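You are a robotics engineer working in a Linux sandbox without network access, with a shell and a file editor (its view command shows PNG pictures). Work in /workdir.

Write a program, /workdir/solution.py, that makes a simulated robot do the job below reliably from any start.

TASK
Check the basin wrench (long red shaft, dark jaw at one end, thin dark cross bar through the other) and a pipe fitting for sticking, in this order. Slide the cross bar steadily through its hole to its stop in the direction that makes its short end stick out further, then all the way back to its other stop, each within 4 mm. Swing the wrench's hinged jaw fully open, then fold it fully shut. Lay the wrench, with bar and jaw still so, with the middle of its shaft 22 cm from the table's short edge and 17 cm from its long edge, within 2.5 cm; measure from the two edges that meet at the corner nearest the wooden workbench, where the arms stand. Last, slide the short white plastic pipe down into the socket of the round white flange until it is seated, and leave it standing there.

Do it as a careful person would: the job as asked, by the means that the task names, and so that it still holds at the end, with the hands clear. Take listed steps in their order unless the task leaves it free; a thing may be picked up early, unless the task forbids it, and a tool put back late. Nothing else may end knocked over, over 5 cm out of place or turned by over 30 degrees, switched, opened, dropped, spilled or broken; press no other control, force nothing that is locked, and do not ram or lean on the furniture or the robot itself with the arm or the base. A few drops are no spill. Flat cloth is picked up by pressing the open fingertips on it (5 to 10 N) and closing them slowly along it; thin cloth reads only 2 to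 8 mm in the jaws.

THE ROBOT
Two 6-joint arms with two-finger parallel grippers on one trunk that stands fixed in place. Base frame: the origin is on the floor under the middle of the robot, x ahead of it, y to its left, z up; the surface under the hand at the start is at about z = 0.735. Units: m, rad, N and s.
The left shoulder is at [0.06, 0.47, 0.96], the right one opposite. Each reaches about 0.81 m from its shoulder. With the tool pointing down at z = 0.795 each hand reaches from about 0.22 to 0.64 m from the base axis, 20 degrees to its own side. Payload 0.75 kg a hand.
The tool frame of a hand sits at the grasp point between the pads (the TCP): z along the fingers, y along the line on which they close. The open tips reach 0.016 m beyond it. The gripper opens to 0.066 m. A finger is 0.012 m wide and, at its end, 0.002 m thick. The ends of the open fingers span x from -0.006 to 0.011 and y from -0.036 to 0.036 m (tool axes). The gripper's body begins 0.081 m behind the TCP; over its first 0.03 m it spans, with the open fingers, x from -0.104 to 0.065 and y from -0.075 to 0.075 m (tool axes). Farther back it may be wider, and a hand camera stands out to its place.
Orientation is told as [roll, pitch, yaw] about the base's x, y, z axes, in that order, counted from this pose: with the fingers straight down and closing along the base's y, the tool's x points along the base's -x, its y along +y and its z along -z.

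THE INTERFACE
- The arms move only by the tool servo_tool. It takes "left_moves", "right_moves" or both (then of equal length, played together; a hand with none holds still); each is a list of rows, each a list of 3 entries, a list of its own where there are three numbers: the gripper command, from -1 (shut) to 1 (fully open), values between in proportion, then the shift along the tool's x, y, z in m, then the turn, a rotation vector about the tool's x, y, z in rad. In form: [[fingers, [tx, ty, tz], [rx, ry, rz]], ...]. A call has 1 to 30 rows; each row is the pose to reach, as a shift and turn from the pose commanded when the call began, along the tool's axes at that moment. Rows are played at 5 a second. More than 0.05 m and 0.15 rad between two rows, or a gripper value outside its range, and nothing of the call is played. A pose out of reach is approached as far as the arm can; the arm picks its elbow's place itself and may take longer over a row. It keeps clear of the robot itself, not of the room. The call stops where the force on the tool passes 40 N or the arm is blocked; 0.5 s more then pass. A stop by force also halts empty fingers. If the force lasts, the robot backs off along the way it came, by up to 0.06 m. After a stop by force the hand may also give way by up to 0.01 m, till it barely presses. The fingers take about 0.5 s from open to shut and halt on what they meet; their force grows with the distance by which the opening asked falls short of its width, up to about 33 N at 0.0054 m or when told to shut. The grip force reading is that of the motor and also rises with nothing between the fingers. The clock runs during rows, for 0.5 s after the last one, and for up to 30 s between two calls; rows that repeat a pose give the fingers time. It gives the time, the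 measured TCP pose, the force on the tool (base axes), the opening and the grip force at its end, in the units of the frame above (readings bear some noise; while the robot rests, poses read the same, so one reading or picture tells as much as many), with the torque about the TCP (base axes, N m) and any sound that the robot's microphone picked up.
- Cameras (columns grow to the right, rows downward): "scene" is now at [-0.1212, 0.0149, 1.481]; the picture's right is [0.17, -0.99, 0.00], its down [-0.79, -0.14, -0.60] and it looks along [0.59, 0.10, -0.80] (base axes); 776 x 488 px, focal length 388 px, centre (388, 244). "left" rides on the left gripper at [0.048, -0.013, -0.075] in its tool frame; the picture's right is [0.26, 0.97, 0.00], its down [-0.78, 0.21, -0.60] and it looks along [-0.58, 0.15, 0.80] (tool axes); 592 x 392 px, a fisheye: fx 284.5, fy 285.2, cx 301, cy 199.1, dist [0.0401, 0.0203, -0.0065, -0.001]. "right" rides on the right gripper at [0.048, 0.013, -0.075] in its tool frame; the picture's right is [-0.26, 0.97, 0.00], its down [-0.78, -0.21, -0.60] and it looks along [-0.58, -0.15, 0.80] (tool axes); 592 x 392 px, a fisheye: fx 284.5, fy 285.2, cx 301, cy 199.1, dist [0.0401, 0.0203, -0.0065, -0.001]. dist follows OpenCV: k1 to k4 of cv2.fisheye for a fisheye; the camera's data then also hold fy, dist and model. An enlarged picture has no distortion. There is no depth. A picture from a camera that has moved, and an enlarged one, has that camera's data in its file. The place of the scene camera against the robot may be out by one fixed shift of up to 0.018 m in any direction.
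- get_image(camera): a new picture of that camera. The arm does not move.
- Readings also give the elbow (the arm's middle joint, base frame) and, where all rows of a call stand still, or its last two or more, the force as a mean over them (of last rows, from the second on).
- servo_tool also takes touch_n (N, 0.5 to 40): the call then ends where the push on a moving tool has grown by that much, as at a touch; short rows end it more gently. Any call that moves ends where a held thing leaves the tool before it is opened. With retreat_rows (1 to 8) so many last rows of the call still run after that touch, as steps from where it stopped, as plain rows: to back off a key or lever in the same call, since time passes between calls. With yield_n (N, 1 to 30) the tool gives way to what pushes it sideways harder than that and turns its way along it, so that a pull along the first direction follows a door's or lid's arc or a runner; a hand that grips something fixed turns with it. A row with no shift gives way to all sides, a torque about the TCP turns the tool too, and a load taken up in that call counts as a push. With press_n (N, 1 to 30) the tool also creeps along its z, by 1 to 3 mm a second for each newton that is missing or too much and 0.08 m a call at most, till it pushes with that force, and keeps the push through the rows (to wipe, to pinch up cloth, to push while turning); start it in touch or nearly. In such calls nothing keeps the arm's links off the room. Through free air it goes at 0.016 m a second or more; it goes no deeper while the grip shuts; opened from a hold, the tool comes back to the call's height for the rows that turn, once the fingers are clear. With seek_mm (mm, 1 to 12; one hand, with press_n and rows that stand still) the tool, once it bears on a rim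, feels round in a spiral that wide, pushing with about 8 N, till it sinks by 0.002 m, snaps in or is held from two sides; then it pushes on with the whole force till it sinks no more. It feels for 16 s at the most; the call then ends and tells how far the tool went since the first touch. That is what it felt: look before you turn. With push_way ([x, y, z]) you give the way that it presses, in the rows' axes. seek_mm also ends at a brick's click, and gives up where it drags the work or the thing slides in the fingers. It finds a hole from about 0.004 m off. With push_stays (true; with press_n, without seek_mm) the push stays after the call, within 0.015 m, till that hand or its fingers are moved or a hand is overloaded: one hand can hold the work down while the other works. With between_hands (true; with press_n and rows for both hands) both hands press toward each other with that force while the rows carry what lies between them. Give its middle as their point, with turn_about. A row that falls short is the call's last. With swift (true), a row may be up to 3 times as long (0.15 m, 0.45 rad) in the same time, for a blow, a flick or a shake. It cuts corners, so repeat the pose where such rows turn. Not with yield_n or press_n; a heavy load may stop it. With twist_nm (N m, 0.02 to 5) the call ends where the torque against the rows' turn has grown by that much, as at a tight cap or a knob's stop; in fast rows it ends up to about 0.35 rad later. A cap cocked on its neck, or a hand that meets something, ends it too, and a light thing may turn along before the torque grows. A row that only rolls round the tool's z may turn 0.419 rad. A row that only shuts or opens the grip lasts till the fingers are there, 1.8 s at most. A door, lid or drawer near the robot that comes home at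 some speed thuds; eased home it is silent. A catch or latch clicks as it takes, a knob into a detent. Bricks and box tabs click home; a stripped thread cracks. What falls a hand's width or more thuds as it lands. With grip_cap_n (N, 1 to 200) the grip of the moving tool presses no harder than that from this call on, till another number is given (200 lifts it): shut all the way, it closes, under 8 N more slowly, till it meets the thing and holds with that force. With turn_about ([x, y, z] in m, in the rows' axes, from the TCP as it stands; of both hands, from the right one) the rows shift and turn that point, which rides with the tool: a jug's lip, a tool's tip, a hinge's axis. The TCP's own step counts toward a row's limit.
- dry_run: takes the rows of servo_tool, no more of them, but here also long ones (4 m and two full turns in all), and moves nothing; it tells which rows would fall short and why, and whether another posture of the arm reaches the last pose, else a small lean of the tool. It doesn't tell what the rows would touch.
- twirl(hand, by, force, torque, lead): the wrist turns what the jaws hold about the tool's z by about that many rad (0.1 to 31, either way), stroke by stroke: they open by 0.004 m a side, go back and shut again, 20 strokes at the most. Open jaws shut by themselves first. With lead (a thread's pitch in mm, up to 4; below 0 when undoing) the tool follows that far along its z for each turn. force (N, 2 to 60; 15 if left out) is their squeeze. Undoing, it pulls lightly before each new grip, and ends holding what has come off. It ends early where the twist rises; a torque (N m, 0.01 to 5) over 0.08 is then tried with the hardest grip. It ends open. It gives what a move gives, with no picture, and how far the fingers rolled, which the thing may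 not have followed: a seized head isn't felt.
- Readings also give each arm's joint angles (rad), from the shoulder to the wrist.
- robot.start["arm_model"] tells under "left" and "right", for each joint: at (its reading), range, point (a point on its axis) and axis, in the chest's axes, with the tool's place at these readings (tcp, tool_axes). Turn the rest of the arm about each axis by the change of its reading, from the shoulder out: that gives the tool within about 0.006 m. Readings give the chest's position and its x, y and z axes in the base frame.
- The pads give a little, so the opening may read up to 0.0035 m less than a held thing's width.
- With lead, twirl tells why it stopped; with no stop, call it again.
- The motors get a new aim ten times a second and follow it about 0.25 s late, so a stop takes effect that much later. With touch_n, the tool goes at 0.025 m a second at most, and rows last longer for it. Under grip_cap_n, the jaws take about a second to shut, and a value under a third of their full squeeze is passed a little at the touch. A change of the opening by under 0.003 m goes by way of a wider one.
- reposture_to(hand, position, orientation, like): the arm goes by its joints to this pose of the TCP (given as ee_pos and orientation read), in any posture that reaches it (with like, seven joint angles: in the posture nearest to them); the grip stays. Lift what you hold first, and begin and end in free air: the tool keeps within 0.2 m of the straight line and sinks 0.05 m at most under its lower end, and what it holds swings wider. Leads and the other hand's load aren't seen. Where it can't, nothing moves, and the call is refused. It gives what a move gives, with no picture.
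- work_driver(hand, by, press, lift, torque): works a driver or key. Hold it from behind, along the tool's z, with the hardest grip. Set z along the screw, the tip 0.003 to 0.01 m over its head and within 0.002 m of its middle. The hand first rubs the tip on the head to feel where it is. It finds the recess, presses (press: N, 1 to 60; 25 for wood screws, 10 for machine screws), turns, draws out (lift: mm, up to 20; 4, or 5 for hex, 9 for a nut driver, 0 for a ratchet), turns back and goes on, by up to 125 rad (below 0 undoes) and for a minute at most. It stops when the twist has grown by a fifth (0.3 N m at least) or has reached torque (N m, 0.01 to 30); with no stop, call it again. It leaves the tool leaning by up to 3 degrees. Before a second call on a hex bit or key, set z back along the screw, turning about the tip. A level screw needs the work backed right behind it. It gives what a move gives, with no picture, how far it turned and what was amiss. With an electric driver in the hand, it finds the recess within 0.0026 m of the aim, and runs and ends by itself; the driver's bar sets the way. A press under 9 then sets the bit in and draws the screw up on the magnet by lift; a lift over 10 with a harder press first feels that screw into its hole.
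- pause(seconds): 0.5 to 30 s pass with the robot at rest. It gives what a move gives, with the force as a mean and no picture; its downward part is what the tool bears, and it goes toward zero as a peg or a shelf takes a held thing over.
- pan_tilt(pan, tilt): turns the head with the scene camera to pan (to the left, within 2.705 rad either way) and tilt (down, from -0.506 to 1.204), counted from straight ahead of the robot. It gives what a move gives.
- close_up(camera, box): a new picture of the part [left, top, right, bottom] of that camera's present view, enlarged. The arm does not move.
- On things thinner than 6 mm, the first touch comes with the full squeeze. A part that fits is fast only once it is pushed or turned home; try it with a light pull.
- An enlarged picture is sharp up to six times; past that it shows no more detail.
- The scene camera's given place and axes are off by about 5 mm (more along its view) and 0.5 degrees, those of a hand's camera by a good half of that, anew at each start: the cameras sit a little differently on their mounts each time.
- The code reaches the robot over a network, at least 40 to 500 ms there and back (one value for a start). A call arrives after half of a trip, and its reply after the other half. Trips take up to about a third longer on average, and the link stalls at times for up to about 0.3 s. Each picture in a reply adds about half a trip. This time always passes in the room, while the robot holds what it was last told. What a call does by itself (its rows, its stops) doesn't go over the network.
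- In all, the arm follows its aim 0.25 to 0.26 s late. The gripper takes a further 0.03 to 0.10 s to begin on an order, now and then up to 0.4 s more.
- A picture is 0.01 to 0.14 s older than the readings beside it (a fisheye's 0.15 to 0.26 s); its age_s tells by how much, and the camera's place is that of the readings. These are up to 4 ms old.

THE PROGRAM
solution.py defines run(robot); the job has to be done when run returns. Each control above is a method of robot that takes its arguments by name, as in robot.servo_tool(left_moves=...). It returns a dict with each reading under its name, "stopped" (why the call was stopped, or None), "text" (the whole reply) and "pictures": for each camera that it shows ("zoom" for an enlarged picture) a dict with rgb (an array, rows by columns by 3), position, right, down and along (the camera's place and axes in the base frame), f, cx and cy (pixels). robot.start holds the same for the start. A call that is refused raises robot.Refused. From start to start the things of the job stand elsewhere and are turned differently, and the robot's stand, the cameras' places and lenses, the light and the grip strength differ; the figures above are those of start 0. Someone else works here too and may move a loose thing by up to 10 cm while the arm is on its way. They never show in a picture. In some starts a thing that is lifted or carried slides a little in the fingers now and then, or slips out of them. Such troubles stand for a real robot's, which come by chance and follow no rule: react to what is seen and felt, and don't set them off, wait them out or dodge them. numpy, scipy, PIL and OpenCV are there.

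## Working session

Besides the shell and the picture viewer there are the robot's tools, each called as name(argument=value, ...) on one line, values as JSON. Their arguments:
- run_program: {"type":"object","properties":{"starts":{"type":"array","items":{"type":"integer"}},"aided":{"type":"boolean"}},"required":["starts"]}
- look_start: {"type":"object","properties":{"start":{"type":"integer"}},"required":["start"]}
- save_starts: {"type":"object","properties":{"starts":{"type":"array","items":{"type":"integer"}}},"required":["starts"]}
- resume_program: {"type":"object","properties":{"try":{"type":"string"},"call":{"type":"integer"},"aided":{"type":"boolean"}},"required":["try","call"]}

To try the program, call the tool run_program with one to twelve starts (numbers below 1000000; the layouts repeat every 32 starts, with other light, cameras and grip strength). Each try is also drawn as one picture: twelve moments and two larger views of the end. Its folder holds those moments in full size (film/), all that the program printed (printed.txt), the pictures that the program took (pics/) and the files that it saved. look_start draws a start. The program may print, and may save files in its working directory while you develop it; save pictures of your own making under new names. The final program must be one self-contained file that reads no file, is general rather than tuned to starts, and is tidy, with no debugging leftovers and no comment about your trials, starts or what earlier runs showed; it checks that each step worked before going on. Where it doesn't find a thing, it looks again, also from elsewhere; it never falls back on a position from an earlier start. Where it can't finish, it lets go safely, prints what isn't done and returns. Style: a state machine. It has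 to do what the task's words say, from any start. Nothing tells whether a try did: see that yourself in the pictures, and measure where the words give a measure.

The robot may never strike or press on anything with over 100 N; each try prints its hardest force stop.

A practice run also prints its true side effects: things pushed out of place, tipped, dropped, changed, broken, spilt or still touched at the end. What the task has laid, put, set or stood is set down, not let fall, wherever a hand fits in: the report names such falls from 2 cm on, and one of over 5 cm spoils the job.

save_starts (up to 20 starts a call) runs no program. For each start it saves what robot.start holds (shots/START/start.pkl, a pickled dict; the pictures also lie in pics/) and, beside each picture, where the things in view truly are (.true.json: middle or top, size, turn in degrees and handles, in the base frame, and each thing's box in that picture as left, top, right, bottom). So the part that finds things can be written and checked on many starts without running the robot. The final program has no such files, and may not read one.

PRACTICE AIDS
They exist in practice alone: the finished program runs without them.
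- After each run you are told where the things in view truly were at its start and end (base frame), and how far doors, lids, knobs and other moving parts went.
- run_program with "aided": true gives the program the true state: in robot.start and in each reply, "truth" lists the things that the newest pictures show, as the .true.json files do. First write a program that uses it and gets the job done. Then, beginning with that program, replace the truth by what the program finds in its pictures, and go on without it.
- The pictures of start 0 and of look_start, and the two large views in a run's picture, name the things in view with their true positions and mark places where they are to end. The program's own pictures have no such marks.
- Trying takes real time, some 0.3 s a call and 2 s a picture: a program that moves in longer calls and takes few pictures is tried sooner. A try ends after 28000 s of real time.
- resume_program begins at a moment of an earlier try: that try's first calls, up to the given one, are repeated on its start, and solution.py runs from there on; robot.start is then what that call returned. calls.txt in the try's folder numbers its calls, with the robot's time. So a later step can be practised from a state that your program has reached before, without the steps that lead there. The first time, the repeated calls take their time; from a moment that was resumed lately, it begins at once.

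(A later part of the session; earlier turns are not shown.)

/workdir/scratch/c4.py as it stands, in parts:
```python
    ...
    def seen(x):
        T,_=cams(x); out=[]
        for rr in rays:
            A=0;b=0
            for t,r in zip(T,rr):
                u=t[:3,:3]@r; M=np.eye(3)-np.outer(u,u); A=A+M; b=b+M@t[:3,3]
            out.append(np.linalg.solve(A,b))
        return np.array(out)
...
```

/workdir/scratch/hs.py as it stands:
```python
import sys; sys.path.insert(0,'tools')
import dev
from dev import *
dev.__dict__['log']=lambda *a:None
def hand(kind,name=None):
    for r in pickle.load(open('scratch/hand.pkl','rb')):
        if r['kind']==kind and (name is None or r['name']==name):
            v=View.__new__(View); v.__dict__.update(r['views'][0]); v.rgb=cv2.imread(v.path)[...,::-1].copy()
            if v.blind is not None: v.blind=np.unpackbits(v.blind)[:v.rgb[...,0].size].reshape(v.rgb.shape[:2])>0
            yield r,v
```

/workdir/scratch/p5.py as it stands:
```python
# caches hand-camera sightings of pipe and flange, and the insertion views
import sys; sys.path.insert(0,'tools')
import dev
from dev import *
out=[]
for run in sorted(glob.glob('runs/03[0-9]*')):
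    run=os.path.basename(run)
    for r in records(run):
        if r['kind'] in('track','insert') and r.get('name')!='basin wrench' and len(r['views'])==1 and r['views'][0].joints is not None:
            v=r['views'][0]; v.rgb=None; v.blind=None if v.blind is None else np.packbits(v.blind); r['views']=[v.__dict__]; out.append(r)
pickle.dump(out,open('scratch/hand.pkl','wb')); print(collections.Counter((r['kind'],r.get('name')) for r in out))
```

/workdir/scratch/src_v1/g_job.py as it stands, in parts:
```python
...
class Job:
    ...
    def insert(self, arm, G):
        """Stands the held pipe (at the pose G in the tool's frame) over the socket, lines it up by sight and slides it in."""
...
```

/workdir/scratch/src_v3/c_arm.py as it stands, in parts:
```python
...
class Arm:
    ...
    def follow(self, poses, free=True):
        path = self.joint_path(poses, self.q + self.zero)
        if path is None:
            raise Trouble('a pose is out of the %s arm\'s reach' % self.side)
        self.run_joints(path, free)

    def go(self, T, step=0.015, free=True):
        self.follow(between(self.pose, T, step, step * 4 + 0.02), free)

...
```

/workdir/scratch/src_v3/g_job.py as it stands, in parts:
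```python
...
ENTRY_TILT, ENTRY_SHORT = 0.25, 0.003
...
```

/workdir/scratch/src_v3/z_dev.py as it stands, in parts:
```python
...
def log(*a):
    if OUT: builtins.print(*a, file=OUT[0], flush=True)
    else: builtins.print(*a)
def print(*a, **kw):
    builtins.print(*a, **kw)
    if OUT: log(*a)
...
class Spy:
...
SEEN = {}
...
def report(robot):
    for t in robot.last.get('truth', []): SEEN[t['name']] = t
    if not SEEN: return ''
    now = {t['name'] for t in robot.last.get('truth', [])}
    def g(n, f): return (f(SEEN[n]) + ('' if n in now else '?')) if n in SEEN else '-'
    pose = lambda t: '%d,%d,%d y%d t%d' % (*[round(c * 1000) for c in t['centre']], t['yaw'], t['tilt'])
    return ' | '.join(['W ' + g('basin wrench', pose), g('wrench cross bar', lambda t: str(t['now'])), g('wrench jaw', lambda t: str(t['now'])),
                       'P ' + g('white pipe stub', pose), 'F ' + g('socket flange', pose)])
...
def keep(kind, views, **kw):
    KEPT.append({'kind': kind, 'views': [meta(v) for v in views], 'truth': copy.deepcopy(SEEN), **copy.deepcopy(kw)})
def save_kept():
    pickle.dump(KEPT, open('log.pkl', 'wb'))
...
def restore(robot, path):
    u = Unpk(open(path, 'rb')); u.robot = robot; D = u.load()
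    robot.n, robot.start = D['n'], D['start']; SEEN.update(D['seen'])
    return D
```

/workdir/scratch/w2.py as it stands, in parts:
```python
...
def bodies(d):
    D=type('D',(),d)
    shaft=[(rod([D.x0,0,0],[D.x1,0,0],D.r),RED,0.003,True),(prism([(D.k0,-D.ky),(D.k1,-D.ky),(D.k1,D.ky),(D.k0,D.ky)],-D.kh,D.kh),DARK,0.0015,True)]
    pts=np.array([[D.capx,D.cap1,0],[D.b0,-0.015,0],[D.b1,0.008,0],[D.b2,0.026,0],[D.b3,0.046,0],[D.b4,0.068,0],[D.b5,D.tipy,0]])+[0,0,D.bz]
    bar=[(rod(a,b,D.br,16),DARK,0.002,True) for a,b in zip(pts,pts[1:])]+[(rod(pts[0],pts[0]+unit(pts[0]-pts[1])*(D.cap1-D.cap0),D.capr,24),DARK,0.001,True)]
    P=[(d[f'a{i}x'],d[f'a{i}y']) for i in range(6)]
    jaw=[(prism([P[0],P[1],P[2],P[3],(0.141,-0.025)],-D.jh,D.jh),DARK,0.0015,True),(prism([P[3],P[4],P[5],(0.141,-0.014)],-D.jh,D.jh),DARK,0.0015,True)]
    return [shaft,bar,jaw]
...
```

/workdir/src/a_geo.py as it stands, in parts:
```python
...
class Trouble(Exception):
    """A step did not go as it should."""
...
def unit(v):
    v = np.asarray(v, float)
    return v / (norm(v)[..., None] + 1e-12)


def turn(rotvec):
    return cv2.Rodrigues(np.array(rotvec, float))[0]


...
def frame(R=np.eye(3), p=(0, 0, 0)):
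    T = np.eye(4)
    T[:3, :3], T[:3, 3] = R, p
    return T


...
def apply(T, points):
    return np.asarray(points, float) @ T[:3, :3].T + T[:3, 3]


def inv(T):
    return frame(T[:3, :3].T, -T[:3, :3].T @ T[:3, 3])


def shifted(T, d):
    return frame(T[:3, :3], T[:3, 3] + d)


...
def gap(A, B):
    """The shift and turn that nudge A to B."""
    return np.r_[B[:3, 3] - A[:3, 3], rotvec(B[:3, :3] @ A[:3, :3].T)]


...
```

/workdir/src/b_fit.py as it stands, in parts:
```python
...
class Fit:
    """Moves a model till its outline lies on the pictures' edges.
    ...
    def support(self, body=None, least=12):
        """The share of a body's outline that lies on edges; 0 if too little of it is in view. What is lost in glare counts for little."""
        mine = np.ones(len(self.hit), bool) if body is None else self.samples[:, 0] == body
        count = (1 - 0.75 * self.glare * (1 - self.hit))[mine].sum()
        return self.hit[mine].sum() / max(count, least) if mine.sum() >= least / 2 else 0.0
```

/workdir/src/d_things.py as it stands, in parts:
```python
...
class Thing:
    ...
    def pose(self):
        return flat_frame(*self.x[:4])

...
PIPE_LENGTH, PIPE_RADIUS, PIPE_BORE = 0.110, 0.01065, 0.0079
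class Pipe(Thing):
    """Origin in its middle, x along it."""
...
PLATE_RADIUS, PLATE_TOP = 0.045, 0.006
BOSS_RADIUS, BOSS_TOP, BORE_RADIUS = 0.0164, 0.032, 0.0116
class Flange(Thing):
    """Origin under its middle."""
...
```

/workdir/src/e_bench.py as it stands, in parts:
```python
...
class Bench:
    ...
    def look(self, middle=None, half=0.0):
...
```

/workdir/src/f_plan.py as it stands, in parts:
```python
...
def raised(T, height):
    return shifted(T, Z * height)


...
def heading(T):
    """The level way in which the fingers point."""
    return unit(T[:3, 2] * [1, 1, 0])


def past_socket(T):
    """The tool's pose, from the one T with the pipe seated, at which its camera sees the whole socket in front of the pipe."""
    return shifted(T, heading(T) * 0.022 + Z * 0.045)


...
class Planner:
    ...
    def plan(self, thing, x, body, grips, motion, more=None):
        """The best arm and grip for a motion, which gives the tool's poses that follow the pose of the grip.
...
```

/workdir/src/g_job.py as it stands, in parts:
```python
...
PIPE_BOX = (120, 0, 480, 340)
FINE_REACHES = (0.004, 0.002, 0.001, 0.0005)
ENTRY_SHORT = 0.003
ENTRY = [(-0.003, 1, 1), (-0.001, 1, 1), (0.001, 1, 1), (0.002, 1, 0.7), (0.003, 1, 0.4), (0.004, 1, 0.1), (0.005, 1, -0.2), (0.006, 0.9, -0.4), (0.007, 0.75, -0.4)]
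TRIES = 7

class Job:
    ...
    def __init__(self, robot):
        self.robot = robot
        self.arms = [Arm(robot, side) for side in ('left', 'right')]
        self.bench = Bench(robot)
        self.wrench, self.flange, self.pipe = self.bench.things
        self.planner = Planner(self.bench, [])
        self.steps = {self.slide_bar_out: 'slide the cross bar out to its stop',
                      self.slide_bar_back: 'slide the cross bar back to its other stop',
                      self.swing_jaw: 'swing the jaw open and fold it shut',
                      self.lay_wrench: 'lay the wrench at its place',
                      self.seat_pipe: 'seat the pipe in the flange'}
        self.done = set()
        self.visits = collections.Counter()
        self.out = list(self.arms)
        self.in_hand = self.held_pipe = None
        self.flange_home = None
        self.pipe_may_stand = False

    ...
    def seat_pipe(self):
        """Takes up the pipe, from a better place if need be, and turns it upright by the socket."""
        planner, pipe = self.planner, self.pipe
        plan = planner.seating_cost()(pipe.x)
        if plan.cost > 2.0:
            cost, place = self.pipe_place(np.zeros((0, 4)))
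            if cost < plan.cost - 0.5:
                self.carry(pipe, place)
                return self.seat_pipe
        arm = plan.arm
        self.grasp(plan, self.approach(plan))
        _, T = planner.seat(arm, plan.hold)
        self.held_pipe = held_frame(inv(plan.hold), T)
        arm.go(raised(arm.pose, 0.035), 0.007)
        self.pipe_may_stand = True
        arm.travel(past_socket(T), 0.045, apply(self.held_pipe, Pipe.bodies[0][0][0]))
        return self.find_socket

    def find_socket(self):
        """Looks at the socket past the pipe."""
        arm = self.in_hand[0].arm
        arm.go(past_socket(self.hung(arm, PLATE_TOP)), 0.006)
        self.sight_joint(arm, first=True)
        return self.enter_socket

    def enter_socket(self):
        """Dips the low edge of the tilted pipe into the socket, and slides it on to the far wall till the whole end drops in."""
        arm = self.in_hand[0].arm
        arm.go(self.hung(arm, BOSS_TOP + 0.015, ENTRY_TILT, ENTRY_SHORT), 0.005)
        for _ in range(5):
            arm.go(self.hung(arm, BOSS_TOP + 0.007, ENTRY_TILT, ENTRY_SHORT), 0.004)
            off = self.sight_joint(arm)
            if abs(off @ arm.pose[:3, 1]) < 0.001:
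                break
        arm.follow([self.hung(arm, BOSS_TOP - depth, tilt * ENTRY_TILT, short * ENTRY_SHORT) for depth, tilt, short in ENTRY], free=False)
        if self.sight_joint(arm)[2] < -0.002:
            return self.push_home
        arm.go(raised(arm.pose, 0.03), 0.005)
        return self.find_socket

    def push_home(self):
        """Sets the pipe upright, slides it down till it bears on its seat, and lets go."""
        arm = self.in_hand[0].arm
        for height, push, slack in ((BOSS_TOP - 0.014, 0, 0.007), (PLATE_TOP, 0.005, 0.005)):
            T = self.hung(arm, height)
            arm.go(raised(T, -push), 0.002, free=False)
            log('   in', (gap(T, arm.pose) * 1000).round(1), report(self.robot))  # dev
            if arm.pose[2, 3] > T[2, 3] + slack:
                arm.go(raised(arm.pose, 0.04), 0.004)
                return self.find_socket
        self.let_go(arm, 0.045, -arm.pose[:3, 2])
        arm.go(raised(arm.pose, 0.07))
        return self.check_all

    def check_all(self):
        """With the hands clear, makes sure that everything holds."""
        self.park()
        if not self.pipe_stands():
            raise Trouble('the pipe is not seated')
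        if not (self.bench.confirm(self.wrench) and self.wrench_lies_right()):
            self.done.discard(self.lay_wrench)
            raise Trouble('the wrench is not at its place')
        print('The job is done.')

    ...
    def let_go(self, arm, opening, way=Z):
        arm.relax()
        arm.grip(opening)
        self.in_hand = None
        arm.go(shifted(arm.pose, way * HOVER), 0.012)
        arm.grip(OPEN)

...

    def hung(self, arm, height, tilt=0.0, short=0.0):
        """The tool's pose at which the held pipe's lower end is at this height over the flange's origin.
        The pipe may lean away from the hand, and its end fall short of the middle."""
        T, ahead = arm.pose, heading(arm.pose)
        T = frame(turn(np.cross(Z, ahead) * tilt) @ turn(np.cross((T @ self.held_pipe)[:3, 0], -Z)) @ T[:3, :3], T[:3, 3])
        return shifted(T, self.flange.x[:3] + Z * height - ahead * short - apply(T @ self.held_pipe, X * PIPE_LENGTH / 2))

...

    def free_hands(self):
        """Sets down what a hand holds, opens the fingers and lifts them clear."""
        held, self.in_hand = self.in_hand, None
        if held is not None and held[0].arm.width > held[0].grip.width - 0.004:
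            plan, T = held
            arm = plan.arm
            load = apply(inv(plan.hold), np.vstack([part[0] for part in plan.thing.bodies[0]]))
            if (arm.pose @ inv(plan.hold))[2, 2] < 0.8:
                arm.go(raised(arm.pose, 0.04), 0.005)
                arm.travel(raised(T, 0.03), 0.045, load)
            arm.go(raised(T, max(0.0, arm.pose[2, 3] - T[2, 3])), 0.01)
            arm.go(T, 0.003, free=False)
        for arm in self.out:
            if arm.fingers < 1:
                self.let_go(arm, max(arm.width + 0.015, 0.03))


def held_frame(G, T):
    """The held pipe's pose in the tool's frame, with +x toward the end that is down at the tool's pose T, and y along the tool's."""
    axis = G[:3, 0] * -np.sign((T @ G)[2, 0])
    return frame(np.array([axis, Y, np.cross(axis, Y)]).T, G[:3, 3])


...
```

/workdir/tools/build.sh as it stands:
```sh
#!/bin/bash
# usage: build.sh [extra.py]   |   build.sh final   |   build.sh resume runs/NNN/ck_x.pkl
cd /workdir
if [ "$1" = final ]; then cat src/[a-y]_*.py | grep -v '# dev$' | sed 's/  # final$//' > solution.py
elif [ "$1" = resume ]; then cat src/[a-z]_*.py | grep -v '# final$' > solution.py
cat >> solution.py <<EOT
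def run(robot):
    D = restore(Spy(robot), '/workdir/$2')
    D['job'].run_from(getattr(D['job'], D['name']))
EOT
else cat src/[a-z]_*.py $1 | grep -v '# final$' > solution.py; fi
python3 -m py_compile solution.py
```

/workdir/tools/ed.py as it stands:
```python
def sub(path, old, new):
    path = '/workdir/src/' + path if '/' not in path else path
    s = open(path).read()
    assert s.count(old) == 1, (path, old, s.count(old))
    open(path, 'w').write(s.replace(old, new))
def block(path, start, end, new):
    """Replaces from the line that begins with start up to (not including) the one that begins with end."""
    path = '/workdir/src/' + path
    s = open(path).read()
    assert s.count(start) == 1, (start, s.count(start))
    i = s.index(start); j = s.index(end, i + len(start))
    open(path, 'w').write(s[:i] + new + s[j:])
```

View /workdir/scratch/o.png

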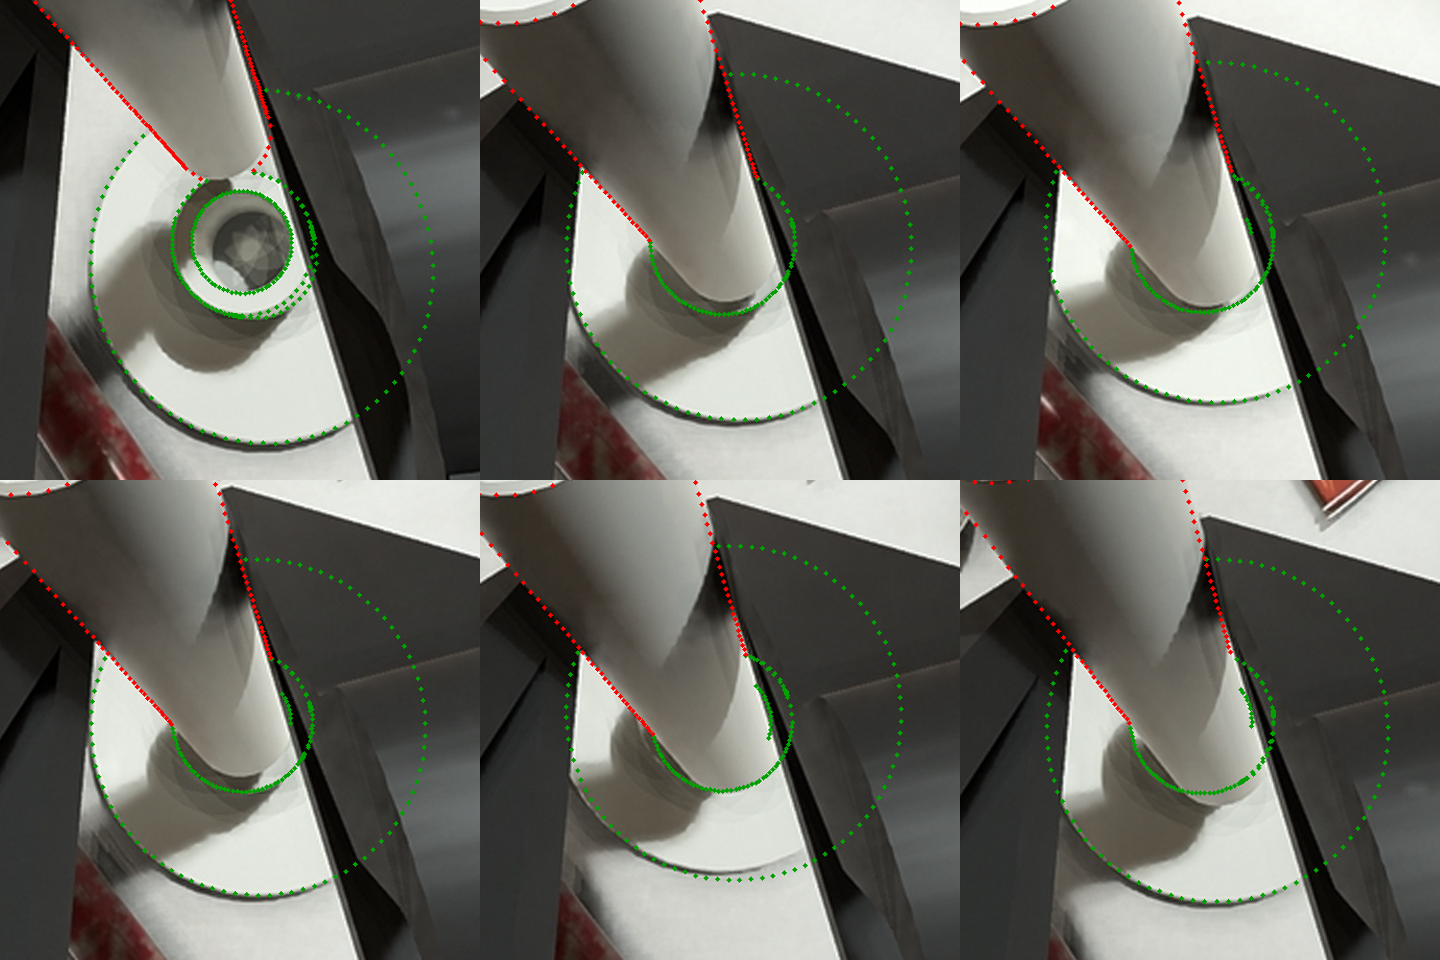

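```bash
cd /workdir; cat runs/036_start11/out.txt | awk '/^   pipe/{p=$0; sub("   pipe","",p); next} /^   socket/{s=$0; sub("   socket","",s); next} /^   off/{print $0, "pipe",p,s; next} {print}' | tr -s ' ' | cut -c1-170 | head -48
```

```text
 off [20. 6.5 19.9] side 0.5 P 492,20,842 y-128 t90 | F 472,14,751 y145 t0 pipe [ 1.3 -0. 1.8 0. 1.7] 0.97 1.0 [-0.3 0. -0.3 0. ] [0.84, 0.94]
 off [-2.8 -1.3 5.7] side 0.3 P 483,16,826 y19 t76 | F 472,14,751 y145 t0 pipe [ 0. -0.2 0. 0. -2.2] 0.96 0.97 [ 0.3 -0.5 0. 0. ] [0.88, 0.92]
B 0 0 looks 1 viserr [-1.2 1.1 0. ] depth -0.8 true [2.3 3. 1.2] moved [4. 0.] lag 13.7
 off [21.5 9.7 15.6] side -1.9 P 498,23,838 y2 t90 | F 476,15,751 y145 t0 pipe [ 0.1 -0.2 -0.3 0. -2.4] 0.99 1.0 [-1.3 -2.5 -0.4 0. ] [0.85, 0.88]
 off [-3. -1.1 7.9] side 0.0 P 493,19,826 y19 t69 | F 476,15,751 y145 t0 pipe [ 0.1 -0.2 -0. 0. -1.7] 0.97 0.97 [ 0.3 -0.1 -0.1 0. ] [0.96, 0.9]
C 0 0 looks 1 viserr [-1.4 1.3 0.3] depth -0.5 true [4.4 3.7 1.2] moved [3. 0.] lag 13.5
 off [24.9 11.6 15.2] side -1.9 P 503,25,838 y107 t90 | F 479,15,751 y146 t0 pipe [ 0. 0.1 -0.1 0. 1.2] 1.0 1.0 [-4.5 -5. -0.4 0. ] [0.85, 0.9]
 off [-4.5 -0.5 5. ] side -1.1 P 488,18,825 y22 t75 | F 479,15,751 y146 t0 pipe [-0.1 -0.2 0.1 0. -1.2] 0.98 0.97 [ 0.4 0. -0.1 0. ] [0.92, 0.77]
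 off [-2.2 -0.1 11.5] side -0.7 P 491,18,832 y21 t76 | F 479,15,751 y146 t0 pipe [-0. -0.1 0. 0. -0.2] 0.97 0.97 [0.7 0.1 0. 0. ] [0.86, 0.85]
B 0 0 looks 2 viserr [-1.8 1.7 -0.1] depth 6.9 true [-0.3 -0.3 -6.7] moved [5. 2.] lag -2.3
 off [20.3 6. 13.7] side 1.9 P 499,21,836 y83 t90 | F 479,16,751 y146 t0 pipe [-0. 0.1 -0. 0. 2.5] 0.99 0.99 [-0.9 0.8 -0.5 0. ] [0.86, 0.9]
 off [-4.6 -1.3 6.9] side -0.5 P 494,20,825 y22 t69 | F 479,16,751 y146 t0 pipe [ 0. -0.2 0. 0. -2.6] 0.98 0.98 [ 1.3 -0.5 0.1 0. ] [1.0, 0.83]
C 0 0 looks 1 viserr [-1.3 2.1 0.2] depth -0.8 true [3.5 3.2 1.3] moved [ 4. -1.] lag 13.6
 off [24.3 10.6 14.5] side -0.8 P 507,24,837 y29 t90 | F 483,15,751 y147 t0 pipe [-0. 0. -0.1 0. -1.4] 1.0 1.0 [-4.2 -4.8 -0.4 0. ] [0.85, 0.9]
 off [-3.1 -1.7 4. ] side 0.4 P 493,17,824 y24 t75 | F 483,15,751 y147 t0 pipe [ 0.1 -0.3 -0.1 0. -3.2] 0.96 0.96 [ 0.1 0.2 -0.1 0. ] [0.95, 0.78]
B 1.5 0 looks 1 viserr [-0.1 2.1 0.1] depth -0.7 true [2.6 4. 1.3] moved [ 2. -1.] lag 13.6
 off [22.6 12.4 14.2] side -2.8 P 508,25,837 y50 t89 | F 486,15,751 y147 t0 pipe [-0. -0.1 -0.2 0. -3.2] 0.96 0.99 [-2.6 -5.1 -0.4 0. ] [0.83, 0.85]
 off [-3.8 -0. 7.3] side -1.4 P 499,18,826 y23 t68 | F 486,15,751 y147 t0 pipe [ 0.2 -0.3 -0.2 0. -3.9] 0.94 0.99 [-0.5 -1.7 0. 0. ] [0.9, 0.85]
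 off [-2.6 -0.8 14.2] side -0.2 P 501,19,833 y22 t69 | F 486,15,751 y147 t0 pipe [ 0. -0.1 -0.1 0. -1.6] 0.95 0.98 [ 0.8 1.8 -0.1 0. ] [1.0, 0.88]
C 1.5 0 looks 2 viserr [ 0.7 2.6 -0.4] depth -0.4 true [3.8 2.5 1.3] moved [ 1. -1.] lag 13.5
 off [22.9 11.4 12.7] side -1.5 P 510,24,835 y54 t88 | F 488,14,751 y147 t0 pipe [-0. -0.1 -0.3 0. -3.7] 0.95 0.99 [-4.5 -4.8 -0.4 0. ] [0.85, 0.86]
 off [-3. -1.6 3.9] side 0.3 P 497,16,825 y26 t74 | F 488,14,751 y147 t0 pipe [ 0.3 -0.2 -0.3 0. -2.3] 0.94 0.98 [ 0.4 -0.1 -0.1 0. ] [0.95, 0.91]
B -1.5 0 looks 1 viserr [ 1.6 3.1 -1.2] depth 3.1 true [-1. -1. -2.6] moved [3. 2.] lag 1.6
 off [20.7 7.2 15. ] side 2.0 P 506,20,837 y63 t89 | F 486,15,751 y148 t0 pipe [-0.1 0.1 0.1 0. 0.9] 0.94 1.0 [-1.6 0.6 -0.4 0. ] [0.87, 0.89]
 off [-3. 0.7 8.9] side -1.8 P 500,19,828 y25 t68 | F 486,15,751 y148 t0 pipe [ 0.1 -0.2 -0.1 0. -1.4] 0.94 0.98 [-0.5 -1.5 -0. 0. ] [0.85, 0.83]
 off [-2.2 0.4 11.1] side -1.2 P 501,18,830 y25 t68 | F 486,15,751 y148 t0 pipe [ 0. -0.1 -0. 0. -1. ] 0.94 0.98 [ 0.3 -0.2 0. 0. ] [0.86, 0.83]
 off [-2.7 0.7 10.4] side -1.6 P 501,16,830 y25 t68 | F 486,15,751 y148 t0 pipe [ 0.1 -0.1 -0.1 0. -1.7] 0.92 0.97 [-0.5 -2.1 -0.1 0. ] [0.6, 0.85]
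 off [-3.6 -0.7 11.1] side -0.7 P 500,15,830 y25 t68 | F 486,15,751 y148 t0 pipe [ 0.1 -0. -0.1 0. -0.5] 0.94 0.97 [-1. -1.2 -0.1 0. ] [0.48, 0.8]
C -1.5 0 looks 4 viserr [ 1.1 8. -0.9] depth -0.2 true [ 2.1 -3.1 1.4] moved [2. 0.] lag 13.1
 off [21.1 5. 13.8] side 4.6 P 511,20,836 y53 t88 | F 491,18,751 y148 t0 pipe [-0. -0.1 -0.4 0. -2.1] 0.94 1.0 [-1.5 2.7 -0.7 0. ] [0.84, 0.87]
 off [-3.1 0.7 5.2] side -1.9 P 501,21,826 y27 t73 | F 491,18,751 y148 t0 pipe [ 1.1 -0.4 -3.5 0. -6.5] 0.92 0.98 [ 1. -0.6 0. 0. ] [0.95, 0.89]
 off [-0. 1.4 13.3] side -1.1 P 503,21,835 y27 t74 | F 491,18,751 y148 t0 pipe [ 0.3 -0. -1.3 0. -0.5] 0.93 0.95 [-0. -0.2 0.1 0. ] [0.88, 0.76]
 off [-4.4 -0.7 3.6] side -1.2 P 498,20,825 y30 t73 | F 491,18,751 y148 t0 pipe [ 0.3 -0.2 -0.7 0. -2.3] 0.92 0.99 [-0.2 0.5 0. 0. ] [1.0, 0.48]
 off [ 1.3 -1.4 11. ] side 2.0 P 502,19,833 y29 t74 | F 491,18,751 y148 t0 pipe [-0. 0.3 -0.1 0. 5.8] 0.94 0.96 [-1.5 -0.4 0.2 0. ] [0.76, 0.86]
 off [-2.7 -0.1 7.8] side -1.0 P 498,20,830 y29 t73 | F 491,18,751 y148 t0 pipe [ 0.1 -0.2 -0.2 0. -3.4] 0.92 0.98 [-0.4 -0.2 -0.1 0. ] [0.91, 0.45]
B 0 1.5 looks 5 viserr [ 4.3 5.7 -2.6] depth 0.3 true [ 1.6 -5.2 1.5] moved [0. 1.] lag 13.0
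 off [21.8 4.8 14.2] side 5.3 P 514,23,837 y59 t88 | F 494,22,751 y148 t0 pipe [-0.1 -0. -0.1 0. -1.5] 0.94 0.93 [-2. 1.9 -0.5 0. ] [0.87, 0.84]
 off [-3.9 -2.6 7.2] side 0.9 P 508,24,827 y28 t66 | F 494,22,751 y148 t0 pipe [ 0.5 -0.5 -0.5 0. -6.5] 0.91 0.99 [1. 0.3 0.1 0. ] [1.0, 0.71]
C 0 1.5 looks 1 viserr [ 1.9 5.9 -2.6] depth 0.1 true [ 4.5 -2.1 1.5] moved [0. 0.] lag 12.9
 off [27.9 11.8 14.6] side 1.6 P 520,30,838 y58 t88 | F 495,22,751 y148 t0 pipe [ 0.2 -0.1 -0.3 0. -0.1] 0.93 0.93 [-7.9 -3.8 -0.7 0. ] [0.88, 0.81]
 off [-4. -1.7 6.2] side -0.0 P 502,22,828 y30 t73 | F 495,22,751 y148 t0 pipe [ 0. -0. 0. 0. -2.5] 0.93 0.93 [ 1. -0.1 0.2 0. ] [1.0, 0.51]
B 0 -1.5 looks 1 viserr [ 3. 6.3 -2.2] depth 0.8 true [ 1.7 -1.4 0.5] moved [0. 0.] lag 12.2
 off [20.8 11.8 15.9] side -1.0 P 517,31,839 y64 t87 | F 499,23,751 y149 t0 pipe [-0.2 0.1 0.1 0. 1.6] 0.93 0.93 [-1.2 -3.9 -0.5 0. ] [0.86, 0.84]
 off [-4.1 -3.4 6.8] side 1.4 P 512,25,827 y29 t66 | F 499,23,751 y149 t0 pipe [ 0.2 -0.2 -0.2 0. -4.8] 0.92 0.92 [ 1. 0.5 -0. 0. ] [1.0, 0.85]
 off [-2.7 -2. 6.3] side 0.8 P 513,26,827 y29 t67 | F 499,23,751 y149 t0 pipe [ 0.1 -0.1 -0.2 0. -2. ] 0.91 0.91 [-0.2 0. 0. 0. ] [1.0, 0.59]
C 0 -1.5 looks 2 viserr [ 2.1 5.4 -3.1] depth 0.3 true [2.7 0.7 1.5] moved [0. 0.] lag 12.5
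```

```bash
cd /workdir; grep -l "seek_mm" -r scratch/*.py scratch/*/*.py runs/*/solution.py 2>/dev/null; grep -h "seek_mm" runs/*/trace.txt | cut -c1-520 | head -20
```

```text
scratch/e2.py
scratch/e3.py
runs/024_start9/solution.py
runs/025_start9/solution.py
runs/026_start9/solution.py
261 servo_tool {'press_n': 10, 'seek_mm': 4, 'push_way': [-0.9323083497708333, -0.010548258834683206, 0.36151054643418457]} t=544.7 right p=[0.4912, -0.0272, 0.7934] o=[0.171, 1.138, -2.435] F=[0.6, 0.4, -1.0] T=[0.01, 0.1, 0.08] w=0.0198 g=28.9 the right tool went since the first touch: [-0.0011, -0.0027, -0.0246] | stopped in row 10 (right hand): it sank and bears again, or is held from two sides; the commanded pose is now the measured one
281 servo_tool {'press_n': 8, 'seek_mm': 4, 'push_way': [-0.9377452777893108, 0.0024445094259028318, 0.34731515710880817]} t=576.9 right p=[0.4983, -0.0293, 0.8206] o=[0.089, 1.342, -2.496] F=[9.9, 10.1, 13.4] T=[-0.74, 1.37, -0.1] w=0.02 g=28.9 the right tool went since the first touch: [0.0027, -0.0085, 0.0015]
```

```bash
cd /workdir; python3 scratch/p5.py; cat > scratch/i2.py <<'EOF'
import sys; sys.path.insert(0,'scratch')
from hs import *
def true_end(r):
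    p, f = r['truth']['white pipe stub'], r['truth']['socket flange']
    t, y = np.radians([p['tilt'], p['yaw']])
    return (np.array(p['centre']) - 0.055 * np.array([np.cos(t) * np.cos(y), np.cos(t) * np.sin(y), np.sin(t)]) - np.r_[f['centre'][:2], 0.767])
def nominal(G):
    a=unit(G[:3,0]*[1,0,1]); return frame(np.array([a,Y,np.cross(a,Y)]).T,G[:3,3]*[1,0,1])
if __name__=='__main__':
  rows=collections.defaultdict(list)
  for r,v in hand('insert'):
    if 'white pipe stub' not in r['truth'] or r['truth']['white pipe stub']['tilt']<60: continue
    e=true_end(r)
    if e[2]<0.003: continue
    N=nominal(r['G']); w=copy.copy(v); w.pose=r['mount']
    poses=lambda x:[N@frame(turn([0,x[3],x[4]]),x[:3])]
    f=Fit([w],Pipe.bodies,poses,np.zeros(5),[0.006,0.0006,0.002,0,0.01],FINE_REACHES[1:])
    out=[]
    for G in (N,poses(f.x)[0],r['G']):
        off=apply(r['tool']@G,X*PIPE_LENGTH/2)-r['socket']-Z*BOSS_TOP
        out.append((off-e)@r['tool'][:3,1]*1000)
    rows[r['run'],'L' if r['mount'][1,3]<0 else 'R'].append(out+[(off-e)@heading(r['tool'])*1000,(off-e)[2]*1000,r['first']])
  for k,a in rows.items():
    a=np.array(a); print(k,len(a),'nominal/oneshot/cumul lateral',a[:,:3].mean(0).round(1),'sd',a[:,:3].std(0).round(1),'ahead,z',a[:,3:5].mean(0).round(1))
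EOF
python3 scratch/i2.py
```

```text
Counter({('insert', None): 215, ('track', 'white pipe'): 41, ('track', 'flange'): 18})
('030_start1', 'L') 1 nominal/oneshot/cumul lateral [0.7 1.  1. ] sd [0. 0. 0.] ahead,z [-0.1  0.1]
('030_start18', 'R') 1 nominal/oneshot/cumul lateral [-0.5 -0.4 -0.5] sd [0. 0. 0.] ahead,z [-0.3  1.5]
('030_start22', 'R') 1 nominal/oneshot/cumul lateral [0. 1. 1.] sd [0. 0. 0.] ahead,z [-0.9 -1.3]
('031_start2', 'R') 1 nominal/oneshot/cumul lateral [-0.7 -0.2 -0.2] sd [0. 0. 0.] ahead,z [ 0.4 -0.5]
('031_start28', 'L') 2 nominal/oneshot/cumul lateral [-1.3 -2.  -2. ] sd [0.2 0.8 0.8] ahead,z [ 3.5 -4.8]
('031_start5', 'R') 2 nominal/oneshot/cumul lateral [-0.9 -0.3 -0.3] sd [0.5 0.4 0.4] ahead,z [ 2.1 -0.9]
('031_start7', 'R') 1 nominal/oneshot/cumul lateral [-0.9  1.4  1.4] sd [0. 0. 0.] ahead,z [-1.5  1. ]
('032_start10', 'R') 2 nominal/oneshot/cumul lateral [1.1 1.4 1.4] sd [0.1 0.2 0.1] ahead,z [ 0.2 -3.5]
('032_start13', 'R') 1 nominal/oneshot/cumul lateral [0.6 0.5 0.6] sd [0. 0. 0.] ahead,z [-1.  -2.4]
('032_start16', 'R') 6 nominal/oneshot/cumul lateral [1.3 1.3 1.2] sd [0.7 0.5 0.8] ahead,z [-1.2  1.2]
('032_start24', 'R') 8 nominal/oneshot/cumul lateral [-0.  -1.3 -1.8] sd [0.5 0.8 0.5] ahead,z [ 3.2 -0. ]
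('032_start31', 'L') 1 nominal/oneshot/cumul lateral [0.6 0.2 0.2] sd [0. 0. 0.] ahead,z [0.2 2.1]
('032_start37', 'R') 2 nominal/oneshot/cumul lateral [1.1 0.7 0.8] sd [0.4 0.3 0.3] ahead,z [ 0.9 -2.2]
('032_start4', 'L') 4 nominal/oneshot/cumul lateral [2.3 2.6 2.6] sd [1.2 1.5 1.5] ahead,z [ 1.2 -3.5]
('032_start8', 'R') 1 nominal/oneshot/cumul lateral [-1.1 -0.8 -0.8] sd [0. 0. 0.] ahead,z [ 0.9 -3.7]
('033_start24', 'R') 3 nominal/oneshot/cumul lateral [ 0.2 -0.4 -1.2] sd [0.2 0.8 0.4] ahead,z [ 3.3 -1. ]
('034_start16', 'R') 2 nominal/oneshot/cumul lateral [ 0.2 -0.6 -0.5] sd [0.3 0.  0.1] ahead,z [-15.7   1.2]
('035_start11', 'R') 10 nominal/oneshot/cumul lateral [-1.1 -1.  -0.9] sd [0.6 0.6 0.6] ahead,z [ 0.3 -0. ]
('035_start12', 'R') 2 nominal/oneshot/cumul lateral [ 0.1 -2.5 -2.6] sd [0.9 1.  0.9] ahead,z [-12.   3.]
('035_start13', 'R') 9 nominal/oneshot/cumul lateral [0.  0.4 0.5] sd [0.6 0.8 0.8] ahead,z [-0.8  0.7]
('035_start15', 'R') 2 nominal/oneshot/cumul lateral [-0.7 -1.1 -1.1] sd [0.3 0.8 0.8] ahead,z [ 0.6 -0.1]
('035_start17', 'R') 3 nominal/oneshot/cumul lateral [0.3 0.6 0.3] sd [0.3 0.7 0.4] ahead,z [-17.9  -1.8]
('035_start4', 'L') 3 nominal/oneshot/cumul lateral [0.7 1.7 1.8] sd [0.8 1.  0.9] ahead,z [-0.2 -0.4]
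('036_start11', 'R') 34 nominal/oneshot/cumul lateral [-1.1 -2.1 -3.1] sd [1.2 1.1 1.5] ahead,z [ 2.8 -1. ]
```

```bash
cd /workdir; cat > scratch/i3.py <<'EOF'
import sys; sys.path.insert(0,'scratch')
from hs import *
from i2 import nominal
def true_end(r):
    p, f = r['truth']['white pipe stub'], r['truth']['socket flange']
    t, y = np.radians([p['tilt'], p['yaw']]); u=np.array([np.cos(t) * np.cos(y), np.cos(t) * np.sin(y), np.sin(t)])
    if p['tilt']<84 and u@heading(r['tool'])<0: u[:2]*=-1
    return np.array(p['centre']) - 0.055 * u - np.r_[f['centre'][:2], 0.767]
for r,v in hand('insert'):
    if not r['first'] or r['run'].startswith('036'): continue
    e=true_end(r); N=nominal(r['G']); P=v.pose@inv(r['mount'])@N; fl=Flange(); fl.x=np.r_[r['socket'],0]
    out=[]
    for sz in (0,0.004):
        fs=[Fit([v],fl.bodies+[Pipe.bodies[0][:1]],lambda x:fl.poses(x)+[P],fl.x+np.r_[unit(fl.x[:3]+Z*0.02-v.eye)*d,0],(0.005,0.005,sz,0),FINE_REACHES[1:]) for d in ((0,) if not sz else (0,-0.004,0.004))]
        f=max(fs,key=lambda f:f.support(0)+f.support(1))
        err=(apply(r['tool']@N,X*PIPE_LENGTH/2)-f.x[:3]-Z*BOSS_TOP-e)*1000
        out.append('err a %5.1f l %5.1f z %5.1f sup %.2f %.2f'%(err@heading(r['tool']),err@r['tool'][:3,1],err[2],f.support(0),f.support(1)))
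    print(r['run'],' | '.join(out),'dz %.1f'%((f.x[2]-fl.x[2])*1000),r['truth']['white pipe stub']['tilt'])
EOF
python3 scratch/i3.py
```

```text
030_start1 err a  -0.1 l   0.8 z   0.1 sup 0.92 0.84 | err a  -0.1 l   0.6 z   0.9 sup 0.92 0.87 dz -0.8 87
030_start18 err a  -0.3 l  -0.5 z   1.5 sup 0.99 0.79 | err a  -0.3 l  -0.5 z   1.3 sup 0.99 0.79 dz 0.2 90
030_start22 err a  -0.9 l  -0.1 z  -1.3 sup 0.86 0.82 | err a  -1.0 l   0.2 z   0.7 sup 0.89 0.82 dz -2.1 90
031_start2 err a   0.4 l  -0.8 z  -0.5 sup 0.88 0.86 | err a   0.3 l  -0.6 z   0.5 sup 0.88 0.86 dz -1.0 90
031_start28 err a   4.6 l  -1.1 z  -7.0 sup 0.98 0.80 | err a   4.5 l  -1.4 z  -5.2 sup 0.98 0.84 dz -1.8 91
031_start5 err a   2.4 l  -1.8 z  -0.4 sup 0.86 0.77 | err a   1.9 l  -0.8 z   3.5 sup 0.86 0.88 dz -3.9 89
031_start7 err a  -1.5 l  -1.0 z   1.0 sup 1.00 0.90 | err a  -1.6 l  -0.7 z   2.2 sup 1.00 0.90 dz -1.2 90
032_start10 err a   0.7 l   0.3 z  -3.5 sup 0.84 0.69 | err a  -0.2 l   1.4 z   0.9 sup 0.92 0.76 dz -4.4 90
032_start13 err a  -1.0 l   0.5 z  -2.4 sup 0.84 0.80 | err a  -1.0 l   0.8 z  -0.3 sup 0.92 0.84 dz -2.1 90
032_start16 err a  -2.7 l   0.5 z   1.7 sup 0.95 0.82 | err a  -2.8 l   0.6 z   2.7 sup 0.99 0.80 dz -1.0 89
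032_start16 err a  -2.2 l   2.0 z   1.4 sup 0.94 0.80 | err a  -2.2 l   2.1 z   2.0 sup 0.94 0.81 dz -0.6 90
032_start16 err a  -1.5 l   0.9 z   2.2 sup 0.96 0.81 | err a  -1.5 l   1.0 z   2.5 sup 0.96 0.81 dz -0.4 90
032_start16 err a  -2.2 l   0.6 z   2.2 sup 0.99 0.77 | err a  -2.2 l   0.7 z   3.0 sup 0.97 0.77 dz -0.8 90
032_start16 err a  -0.4 l   2.2 z   0.1 sup 0.97 0.74 | err a  -0.5 l   2.2 z   0.8 sup 0.98 0.73 dz -0.7 90
032_start16 err a   1.6 l   1.1 z  -0.5 sup 0.97 0.74 | err a   1.6 l   1.3 z   0.5 sup 0.97 0.76 dz -1.0 90
032_start24 err a   4.2 l  -0.3 z  -0.8 sup 0.96 0.75 | err a   4.1 l  -0.2 z  -0.0 sup 0.96 0.75 dz -0.7 87
032_start24 err a   5.9 l  -0.0 z  -0.8 sup 0.96 0.74 | err a   5.9 l  -0.0 z  -0.5 sup 0.96 0.73 dz -0.2 87
032_start24 err a   5.5 l   0.1 z  -0.0 sup 0.90 0.64 | err a   5.4 l   0.1 z   0.4 sup 0.93 0.64 dz -0.4 87
032_start24 err a   1.1 l  -0.2 z   0.4 sup 0.92 0.79 | err a   1.0 l  -0.1 z   0.9 sup 0.90 0.79 dz -0.4 89
032_start24 err a   1.9 l   0.0 z   0.4 sup 0.96 0.79 | err a   1.8 l   0.0 z   0.6 sup 0.96 0.79 dz -0.1 89
032_start24 err a   2.5 l   1.0 z   0.5 sup 0.96 0.79 | err a   2.5 l   1.0 z   0.8 sup 0.96 0.79 dz -0.3 89
032_start24 err a   2.3 l  -0.2 z  -0.3 sup 0.93 0.74 | err a   2.2 l  -0.1 z   0.2 sup 0.93 0.75 dz -0.4 88
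032_start31 err a   0.3 l   0.5 z   2.1 sup 0.93 0.76 | err a   0.2 l   1.1 z  -0.7 sup 0.92 0.86 dz 2.8 90
032_start37 err a   1.9 l   0.6 z  -2.6 sup 1.00 0.80 | err a   1.6 l   1.1 z   0.3 sup 1.00 0.83 dz -2.8 90
032_start4 err a   1.6 l   3.7 z  -3.8 sup 0.64 0.69 | err a   1.5 l   2.7 z   1.5 sup 0.87 0.87 dz -5.3 91
032_start4 err a   0.4 l   3.3 z  -3.7 sup 0.75 0.73 | err a   0.2 l   2.2 z   0.9 sup 0.93 0.80 dz -4.6 83
032_start8 err a   0.8 l  -1.4 z  -3.7 sup 0.71 0.71 | err a   0.7 l  -0.6 z   0.7 sup 0.95 0.84 dz -4.4 90
033_start24 err a   3.3 l   0.4 z  -0.1 sup 0.93 0.76 | err a   3.2 l   0.6 z   0.9 sup 0.91 0.76 dz -1.1 88
034_start16 err a  -1.8 l  -0.0 z   1.2 sup 0.97 0.79 | err a  -1.9 l   0.0 z   2.0 sup 0.99 0.80 dz -0.8 89
035_start11 err a   0.7 l  -0.5 z  -0.8 sup 0.84 0.94 | err a   0.6 l  -0.3 z  -0.3 sup 0.85 0.93 dz -0.5 90
035_start11 err a   0.7 l  -1.8 z   0.3 sup 0.86 0.89 | err a   0.6 l  -1.6 z   1.4 sup 0.85 0.91 dz -1.1 90
035_start11 err a   1.3 l  -1.9 z  -0.4 sup 0.83 0.91 | err a   1.2 l  -1.6 z   0.7 sup 0.83 0.90 dz -1.1 90
035_start11 err a   0.8 l  -1.0 z   0.6 sup 0.83 0.92 | err a   0.7 l  -0.7 z   1.9 sup 0.83 0.94 dz -1.3 90
035_start11 err a   0.2 l  -1.5 z   0.3 sup 0.85 0.90 | err a   0.0 l  -1.1 z   1.8 sup 0.85 0.93 dz -1.5 90
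035_start12 err a  -0.3 l  -0.9 z   3.7 sup 0.78 0.90 | err a  -0.3 l  -0.8 z   4.1 sup 0.79 0.90 dz -0.3 88
035_start13 err a  -1.2 l   0.1 z   1.4 sup 0.99 0.84 | err a  -1.1 l  -0.0 z   0.8 sup 0.99 0.85 dz 0.6 90
035_start13 err a  -1.1 l  -0.3 z   0.7 sup 0.96 0.82 | err a  -1.2 l  -0.3 z   0.9 sup 0.96 0.83 dz -0.2 90
035_start13 err a   4.2 l   0.7 z  -2.6 sup 0.95 0.83 | err a   4.2 l   0.8 z  -2.2 sup 0.97 0.84 dz -0.4 93
035_start13 err a  -2.1 l   0.3 z   0.6 sup 0.92 0.80 | err a  -2.1 l   0.5 z   1.9 sup 0.93 0.80 dz -1.2 90
035_start15 err a  -0.4 l  -0.4 z  -0.1 sup 0.86 0.78 | err a  -0.4 l  -0.4 z   0.0 sup 0.86 0.78 dz -0.1 91
035_start17 err a   2.1 l   0.3 z  -2.9 sup 0.93 0.86 | err a   2.0 l   0.4 z  -1.3 sup 0.91 0.85 dz -1.6 91
035_start4 err a   0.7 l   1.8 z  -0.4 sup 0.84 0.86 | err a   0.6 l   1.7 z   0.0 sup 0.87 0.85 dz -0.4 91
```

```bash
cd /workdir; cp -r src scratch/src_v4; cat > scratch/ed2.py <<'EOF'
import sys; sys.path.insert(0,'tools')
from ed import *
block('g_job.py', "ENTRY_SHORT = 0.003", "TRIES = 7", '''ENTRY_SHORT, ENTRY_STEP, ENTRY_WEAVE, ENTRY_DEPTH = 0.004, 0.002, 0.002, 0.0045
''')
sub('g_job.py', "self.in_hand = self.held_pipe = None", "self.in_hand = self.held_pipe = self.socket = None")
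sub('g_job.py', """        self.held_pipe = held_frame(inv(plan.hold), T)
""", """        self.held_pipe, self.socket = held_frame(inv(plan.hold), T), self.flange.x[:3]
""")
block('g_job.py', "    def find_socket(self):", "    def check_all(self):", '''    def find_socket(self):
        """Looks at the held pipe, and at the socket past it."""
        arm = self.in_hand[0].arm
        arm.go(past_socket(self.hung(arm, PLATE_TOP)), 0.006)
        view = arm.look(PIPE_BOX)
        self.sight_pipe(arm, view)
        self.sight_socket(view, view.pose @ inv(arm.mount) @ self.held_pipe)
        log('   off', ((self.pipe_end(arm) - self.socket - Z * BOSS_TOP) * 1000).round(1), report(self.robot).split('|', 3)[-1])  # dev
        keep('insert', [view], G=self.held_pipe, tool=arm.pose, socket=self.socket, mount=arm.mount, first=True)  # dev
        return self.enter_socket

    def enter_socket(self):
        """Dips the low edge of the tilted pipe into the socket, and weaves on toward the far wall till the whole end drops in."""
        arm = self.in_hand[0].arm
        for height in (0.015, 0.007, 0.003, 0):
            arm.go(self.hung(arm, BOSS_TOP + height, ENTRY_TILT, ENTRY_SHORT), 0.004, free=height > 0.005)
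        for short in ENTRY_SHORT - np.arange(5) * ENTRY_STEP:
            side = arm.pose[:3, 1] * ENTRY_WEAVE
            arm.follow([shifted(self.hung(arm, BOSS_TOP - ENTRY_DEPTH, ENTRY_TILT, short - s * ENTRY_STEP), side * np.sin(2 * np.pi * s))
                        for s in np.linspace(0, 1, 9)], free=False)
            log('   weave', ((self.pipe_end(arm) - self.socket - Z * BOSS_TOP) * 1000).round(1), report(self.robot).split('|', 3)[-1])  # dev
            if self.pipe_end(arm)[2] < self.socket[2] + BOSS_TOP - 0.7 * ENTRY_DEPTH:
                break
        self.socket = np.r_[self.pipe_end(arm)[:2], self.socket[2]]
        return self.push_home

    def push_home(self):
        """Sets the pipe upright, slides it down till it bears on its seat, and lets go."""
        arm = self.in_hand[0].arm
        for height, push, slack in ((BOSS_TOP - 0.012, 0, 0.006), (PLATE_TOP, 0.005, 0.005)):
            T = self.hung(arm, height)
            arm.go(raised(T, -push), 0.002, free=False)
            log('   in', (gap(T, arm.pose) * 1000).round(1), report(self.robot))  # dev
            if arm.pose[2, 3] > T[2, 3] + slack:
                arm.go(raised(arm.pose, 0.04), 0.004)
                return self.find_socket
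        self.flange.x = np.r_[self.socket[:2], self.flange.x[2:]]
        self.let_go(arm, 0.045, -arm.pose[:3, 2])
        arm.go(raised(arm.pose, 0.07))
        return self.check_all

''')
block('g_job.py', "    def hung(self, arm, height", "    def free_hands(self):", '''    def pipe_end(self, arm):
        return apply(arm.pose @ self.held_pipe, X * PIPE_LENGTH / 2)

    def hung(self, arm, height, tilt=0.0, short=0.0):
        """The tool's pose at which the held pipe's lower end is at this height over the flange's origin.
        The pipe may lean away from the hand, and its end fall short of the middle."""
        T, ahead = arm.pose, heading(arm.pose)
        T = frame(turn(np.cross(Z, ahead) * tilt) @ turn(np.cross((T @ self.held_pipe)[:3, 0], -Z)) @ T[:3, :3], T[:3, 3])
        return shifted(T, self.socket + Z * height - ahead * short - apply(T @ self.held_pipe, X * PIPE_LENGTH / 2))

    def sight_pipe(self, arm, view):
        """Corrects the pipe's pose in the tool's frame. The pads centre it, and it is taken not to have tipped between them
        unless that fits clearly better."""
        view = copy.copy(view)
        view.pose = arm.mount

        def poses(x):
            return [self.held_pipe @ frame(turn([0, x[3], x[4]]), x[:3])]

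        def fit(along, tilt, play):
            return Fit([view], Pipe.bodies, poses, [along, 0, 0, tilt, 0], [0.006, 0.0006, 0.002, play, 0.01], FINE_REACHES)

        firm = max((fit(along, 0, 0) for along in (0, -0.005, 0.005)), key=Fit.support)
        loose = max((fit(along, tilt, 0.03) for along in (0, -0.01, 0.01) for tilt in (0, -0.1, 0.1, -0.2, 0.2)), key=Fit.support)
        best = loose if loose.support() > firm.support() + 0.08 else firm
        log('   pipe', (best.x * 1000).round(1), round(float(firm.support()), 2), round(float(loose.support()), 2))  # dev
        if best.support() < 0.6:
            raise Trouble('the pipe is not in the fingers as it should be')
        self.held_pipe = poses(best.x * [1, 0, 1, 1, 0])[0]

    def sight_socket(self, view, pipe_pose):
        """Corrects the flange's place as this hand has it."""
        flange = self.flange

        def support(fit):
            return (fit.support(0) + fit.support(1)) / 2

        fit = max((Fit([view], flange.bodies + [Pipe.bodies[0][:1]], lambda x: flange.poses(np.r_[x, 0]) + [pipe_pose],
                       self.socket + (dx, dy, 0), (0.005, 0.005, 0.002), FINE_REACHES)
                   for dx, dy in itertools.product(np.arange(-2, 3) * 0.005, repeat=2)), key=support)
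        log('   socket', ((fit.x - self.socket) * 1000).round(1), [round(float(fit.support(b)), 2) for b in range(2)])  # dev
        if support(fit) < 0.65:
            raise Trouble('the flange is not where it was')
        self.socket = fit.x

''')
EOF
python3 scratch/ed2.py
cat > scratch/e1.py <<'EOF'
CK = '/workdir/runs/035_start11/ck_180_find_socket.pkl'
def attempt(job, da, dy, dz, home):
    arm = job.in_hand[0].arm
    job.find_socket()
    F0 = np.array(SEEN['socket flange']['centre']); seen = job.socket.copy()
    job.socket = job.socket + (heading(arm.pose) * da + arm.pose[:3, 1] * dy + Z * dz) / 1000
    n = job.robot.n
    job.enter_socket()
    n = job.robot.n - n - 4
    depth = job.socket[2] + BOSS_TOP - job.pipe_end(arm)[2]
    T = job.hung(arm, BOSS_TOP - 0.012)
    arm.go(T, 0.002, free=False)
    lag = arm.pose[2, 3] - T[2, 3]
    F1 = np.array(SEEN['socket flange']['centre'])
    res = 'weaves %d depth %.1f moved %s lag %.1f z %d tilt %d' % (n, depth * 1000, ((F1 - F0) * 1000)[:2].round(), lag * 1000, SEEN['white pipe stub']['centre'][2] * 1000 - 822, SEEN['white pipe stub']['tilt'])
    job.socket = seen
    if lag < 0.006:
        job.socket = np.r_[home[:2], seen[2]]
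        arm.go(job.hung(arm, BOSS_TOP - 0.012), 0.002, free=False)
    arm.go(raised(arm.pose, 0.04), 0.004)
    return res
def run(robot):
    D = restore(Spy(robot), CK); job = D['job']; job.socket = job.flange.x[:3].copy(); home = job.socket.copy()
    for p in ((0, 0, 0), (0, 0, 0), (0, 2, 0), (0, -2, 0), (3, 0, 0), (-4, 0, 0), (0, 0, 2), (0, 0, -2), (2, 1.5, 1), (-3, -1.5, -1), (2, -1.5, -1), (-3, 1.5, 1)):
        try: print(p, attempt(job, *p, home))
        except Trouble as t:
            print(p, t); arm = job.in_hand[0].arm; arm.go(raised(arm.pose, 0.03), 0.004)
    save_kept()
EOF
tools/build.sh scratch/e1.py
```

```text
(no output)
```

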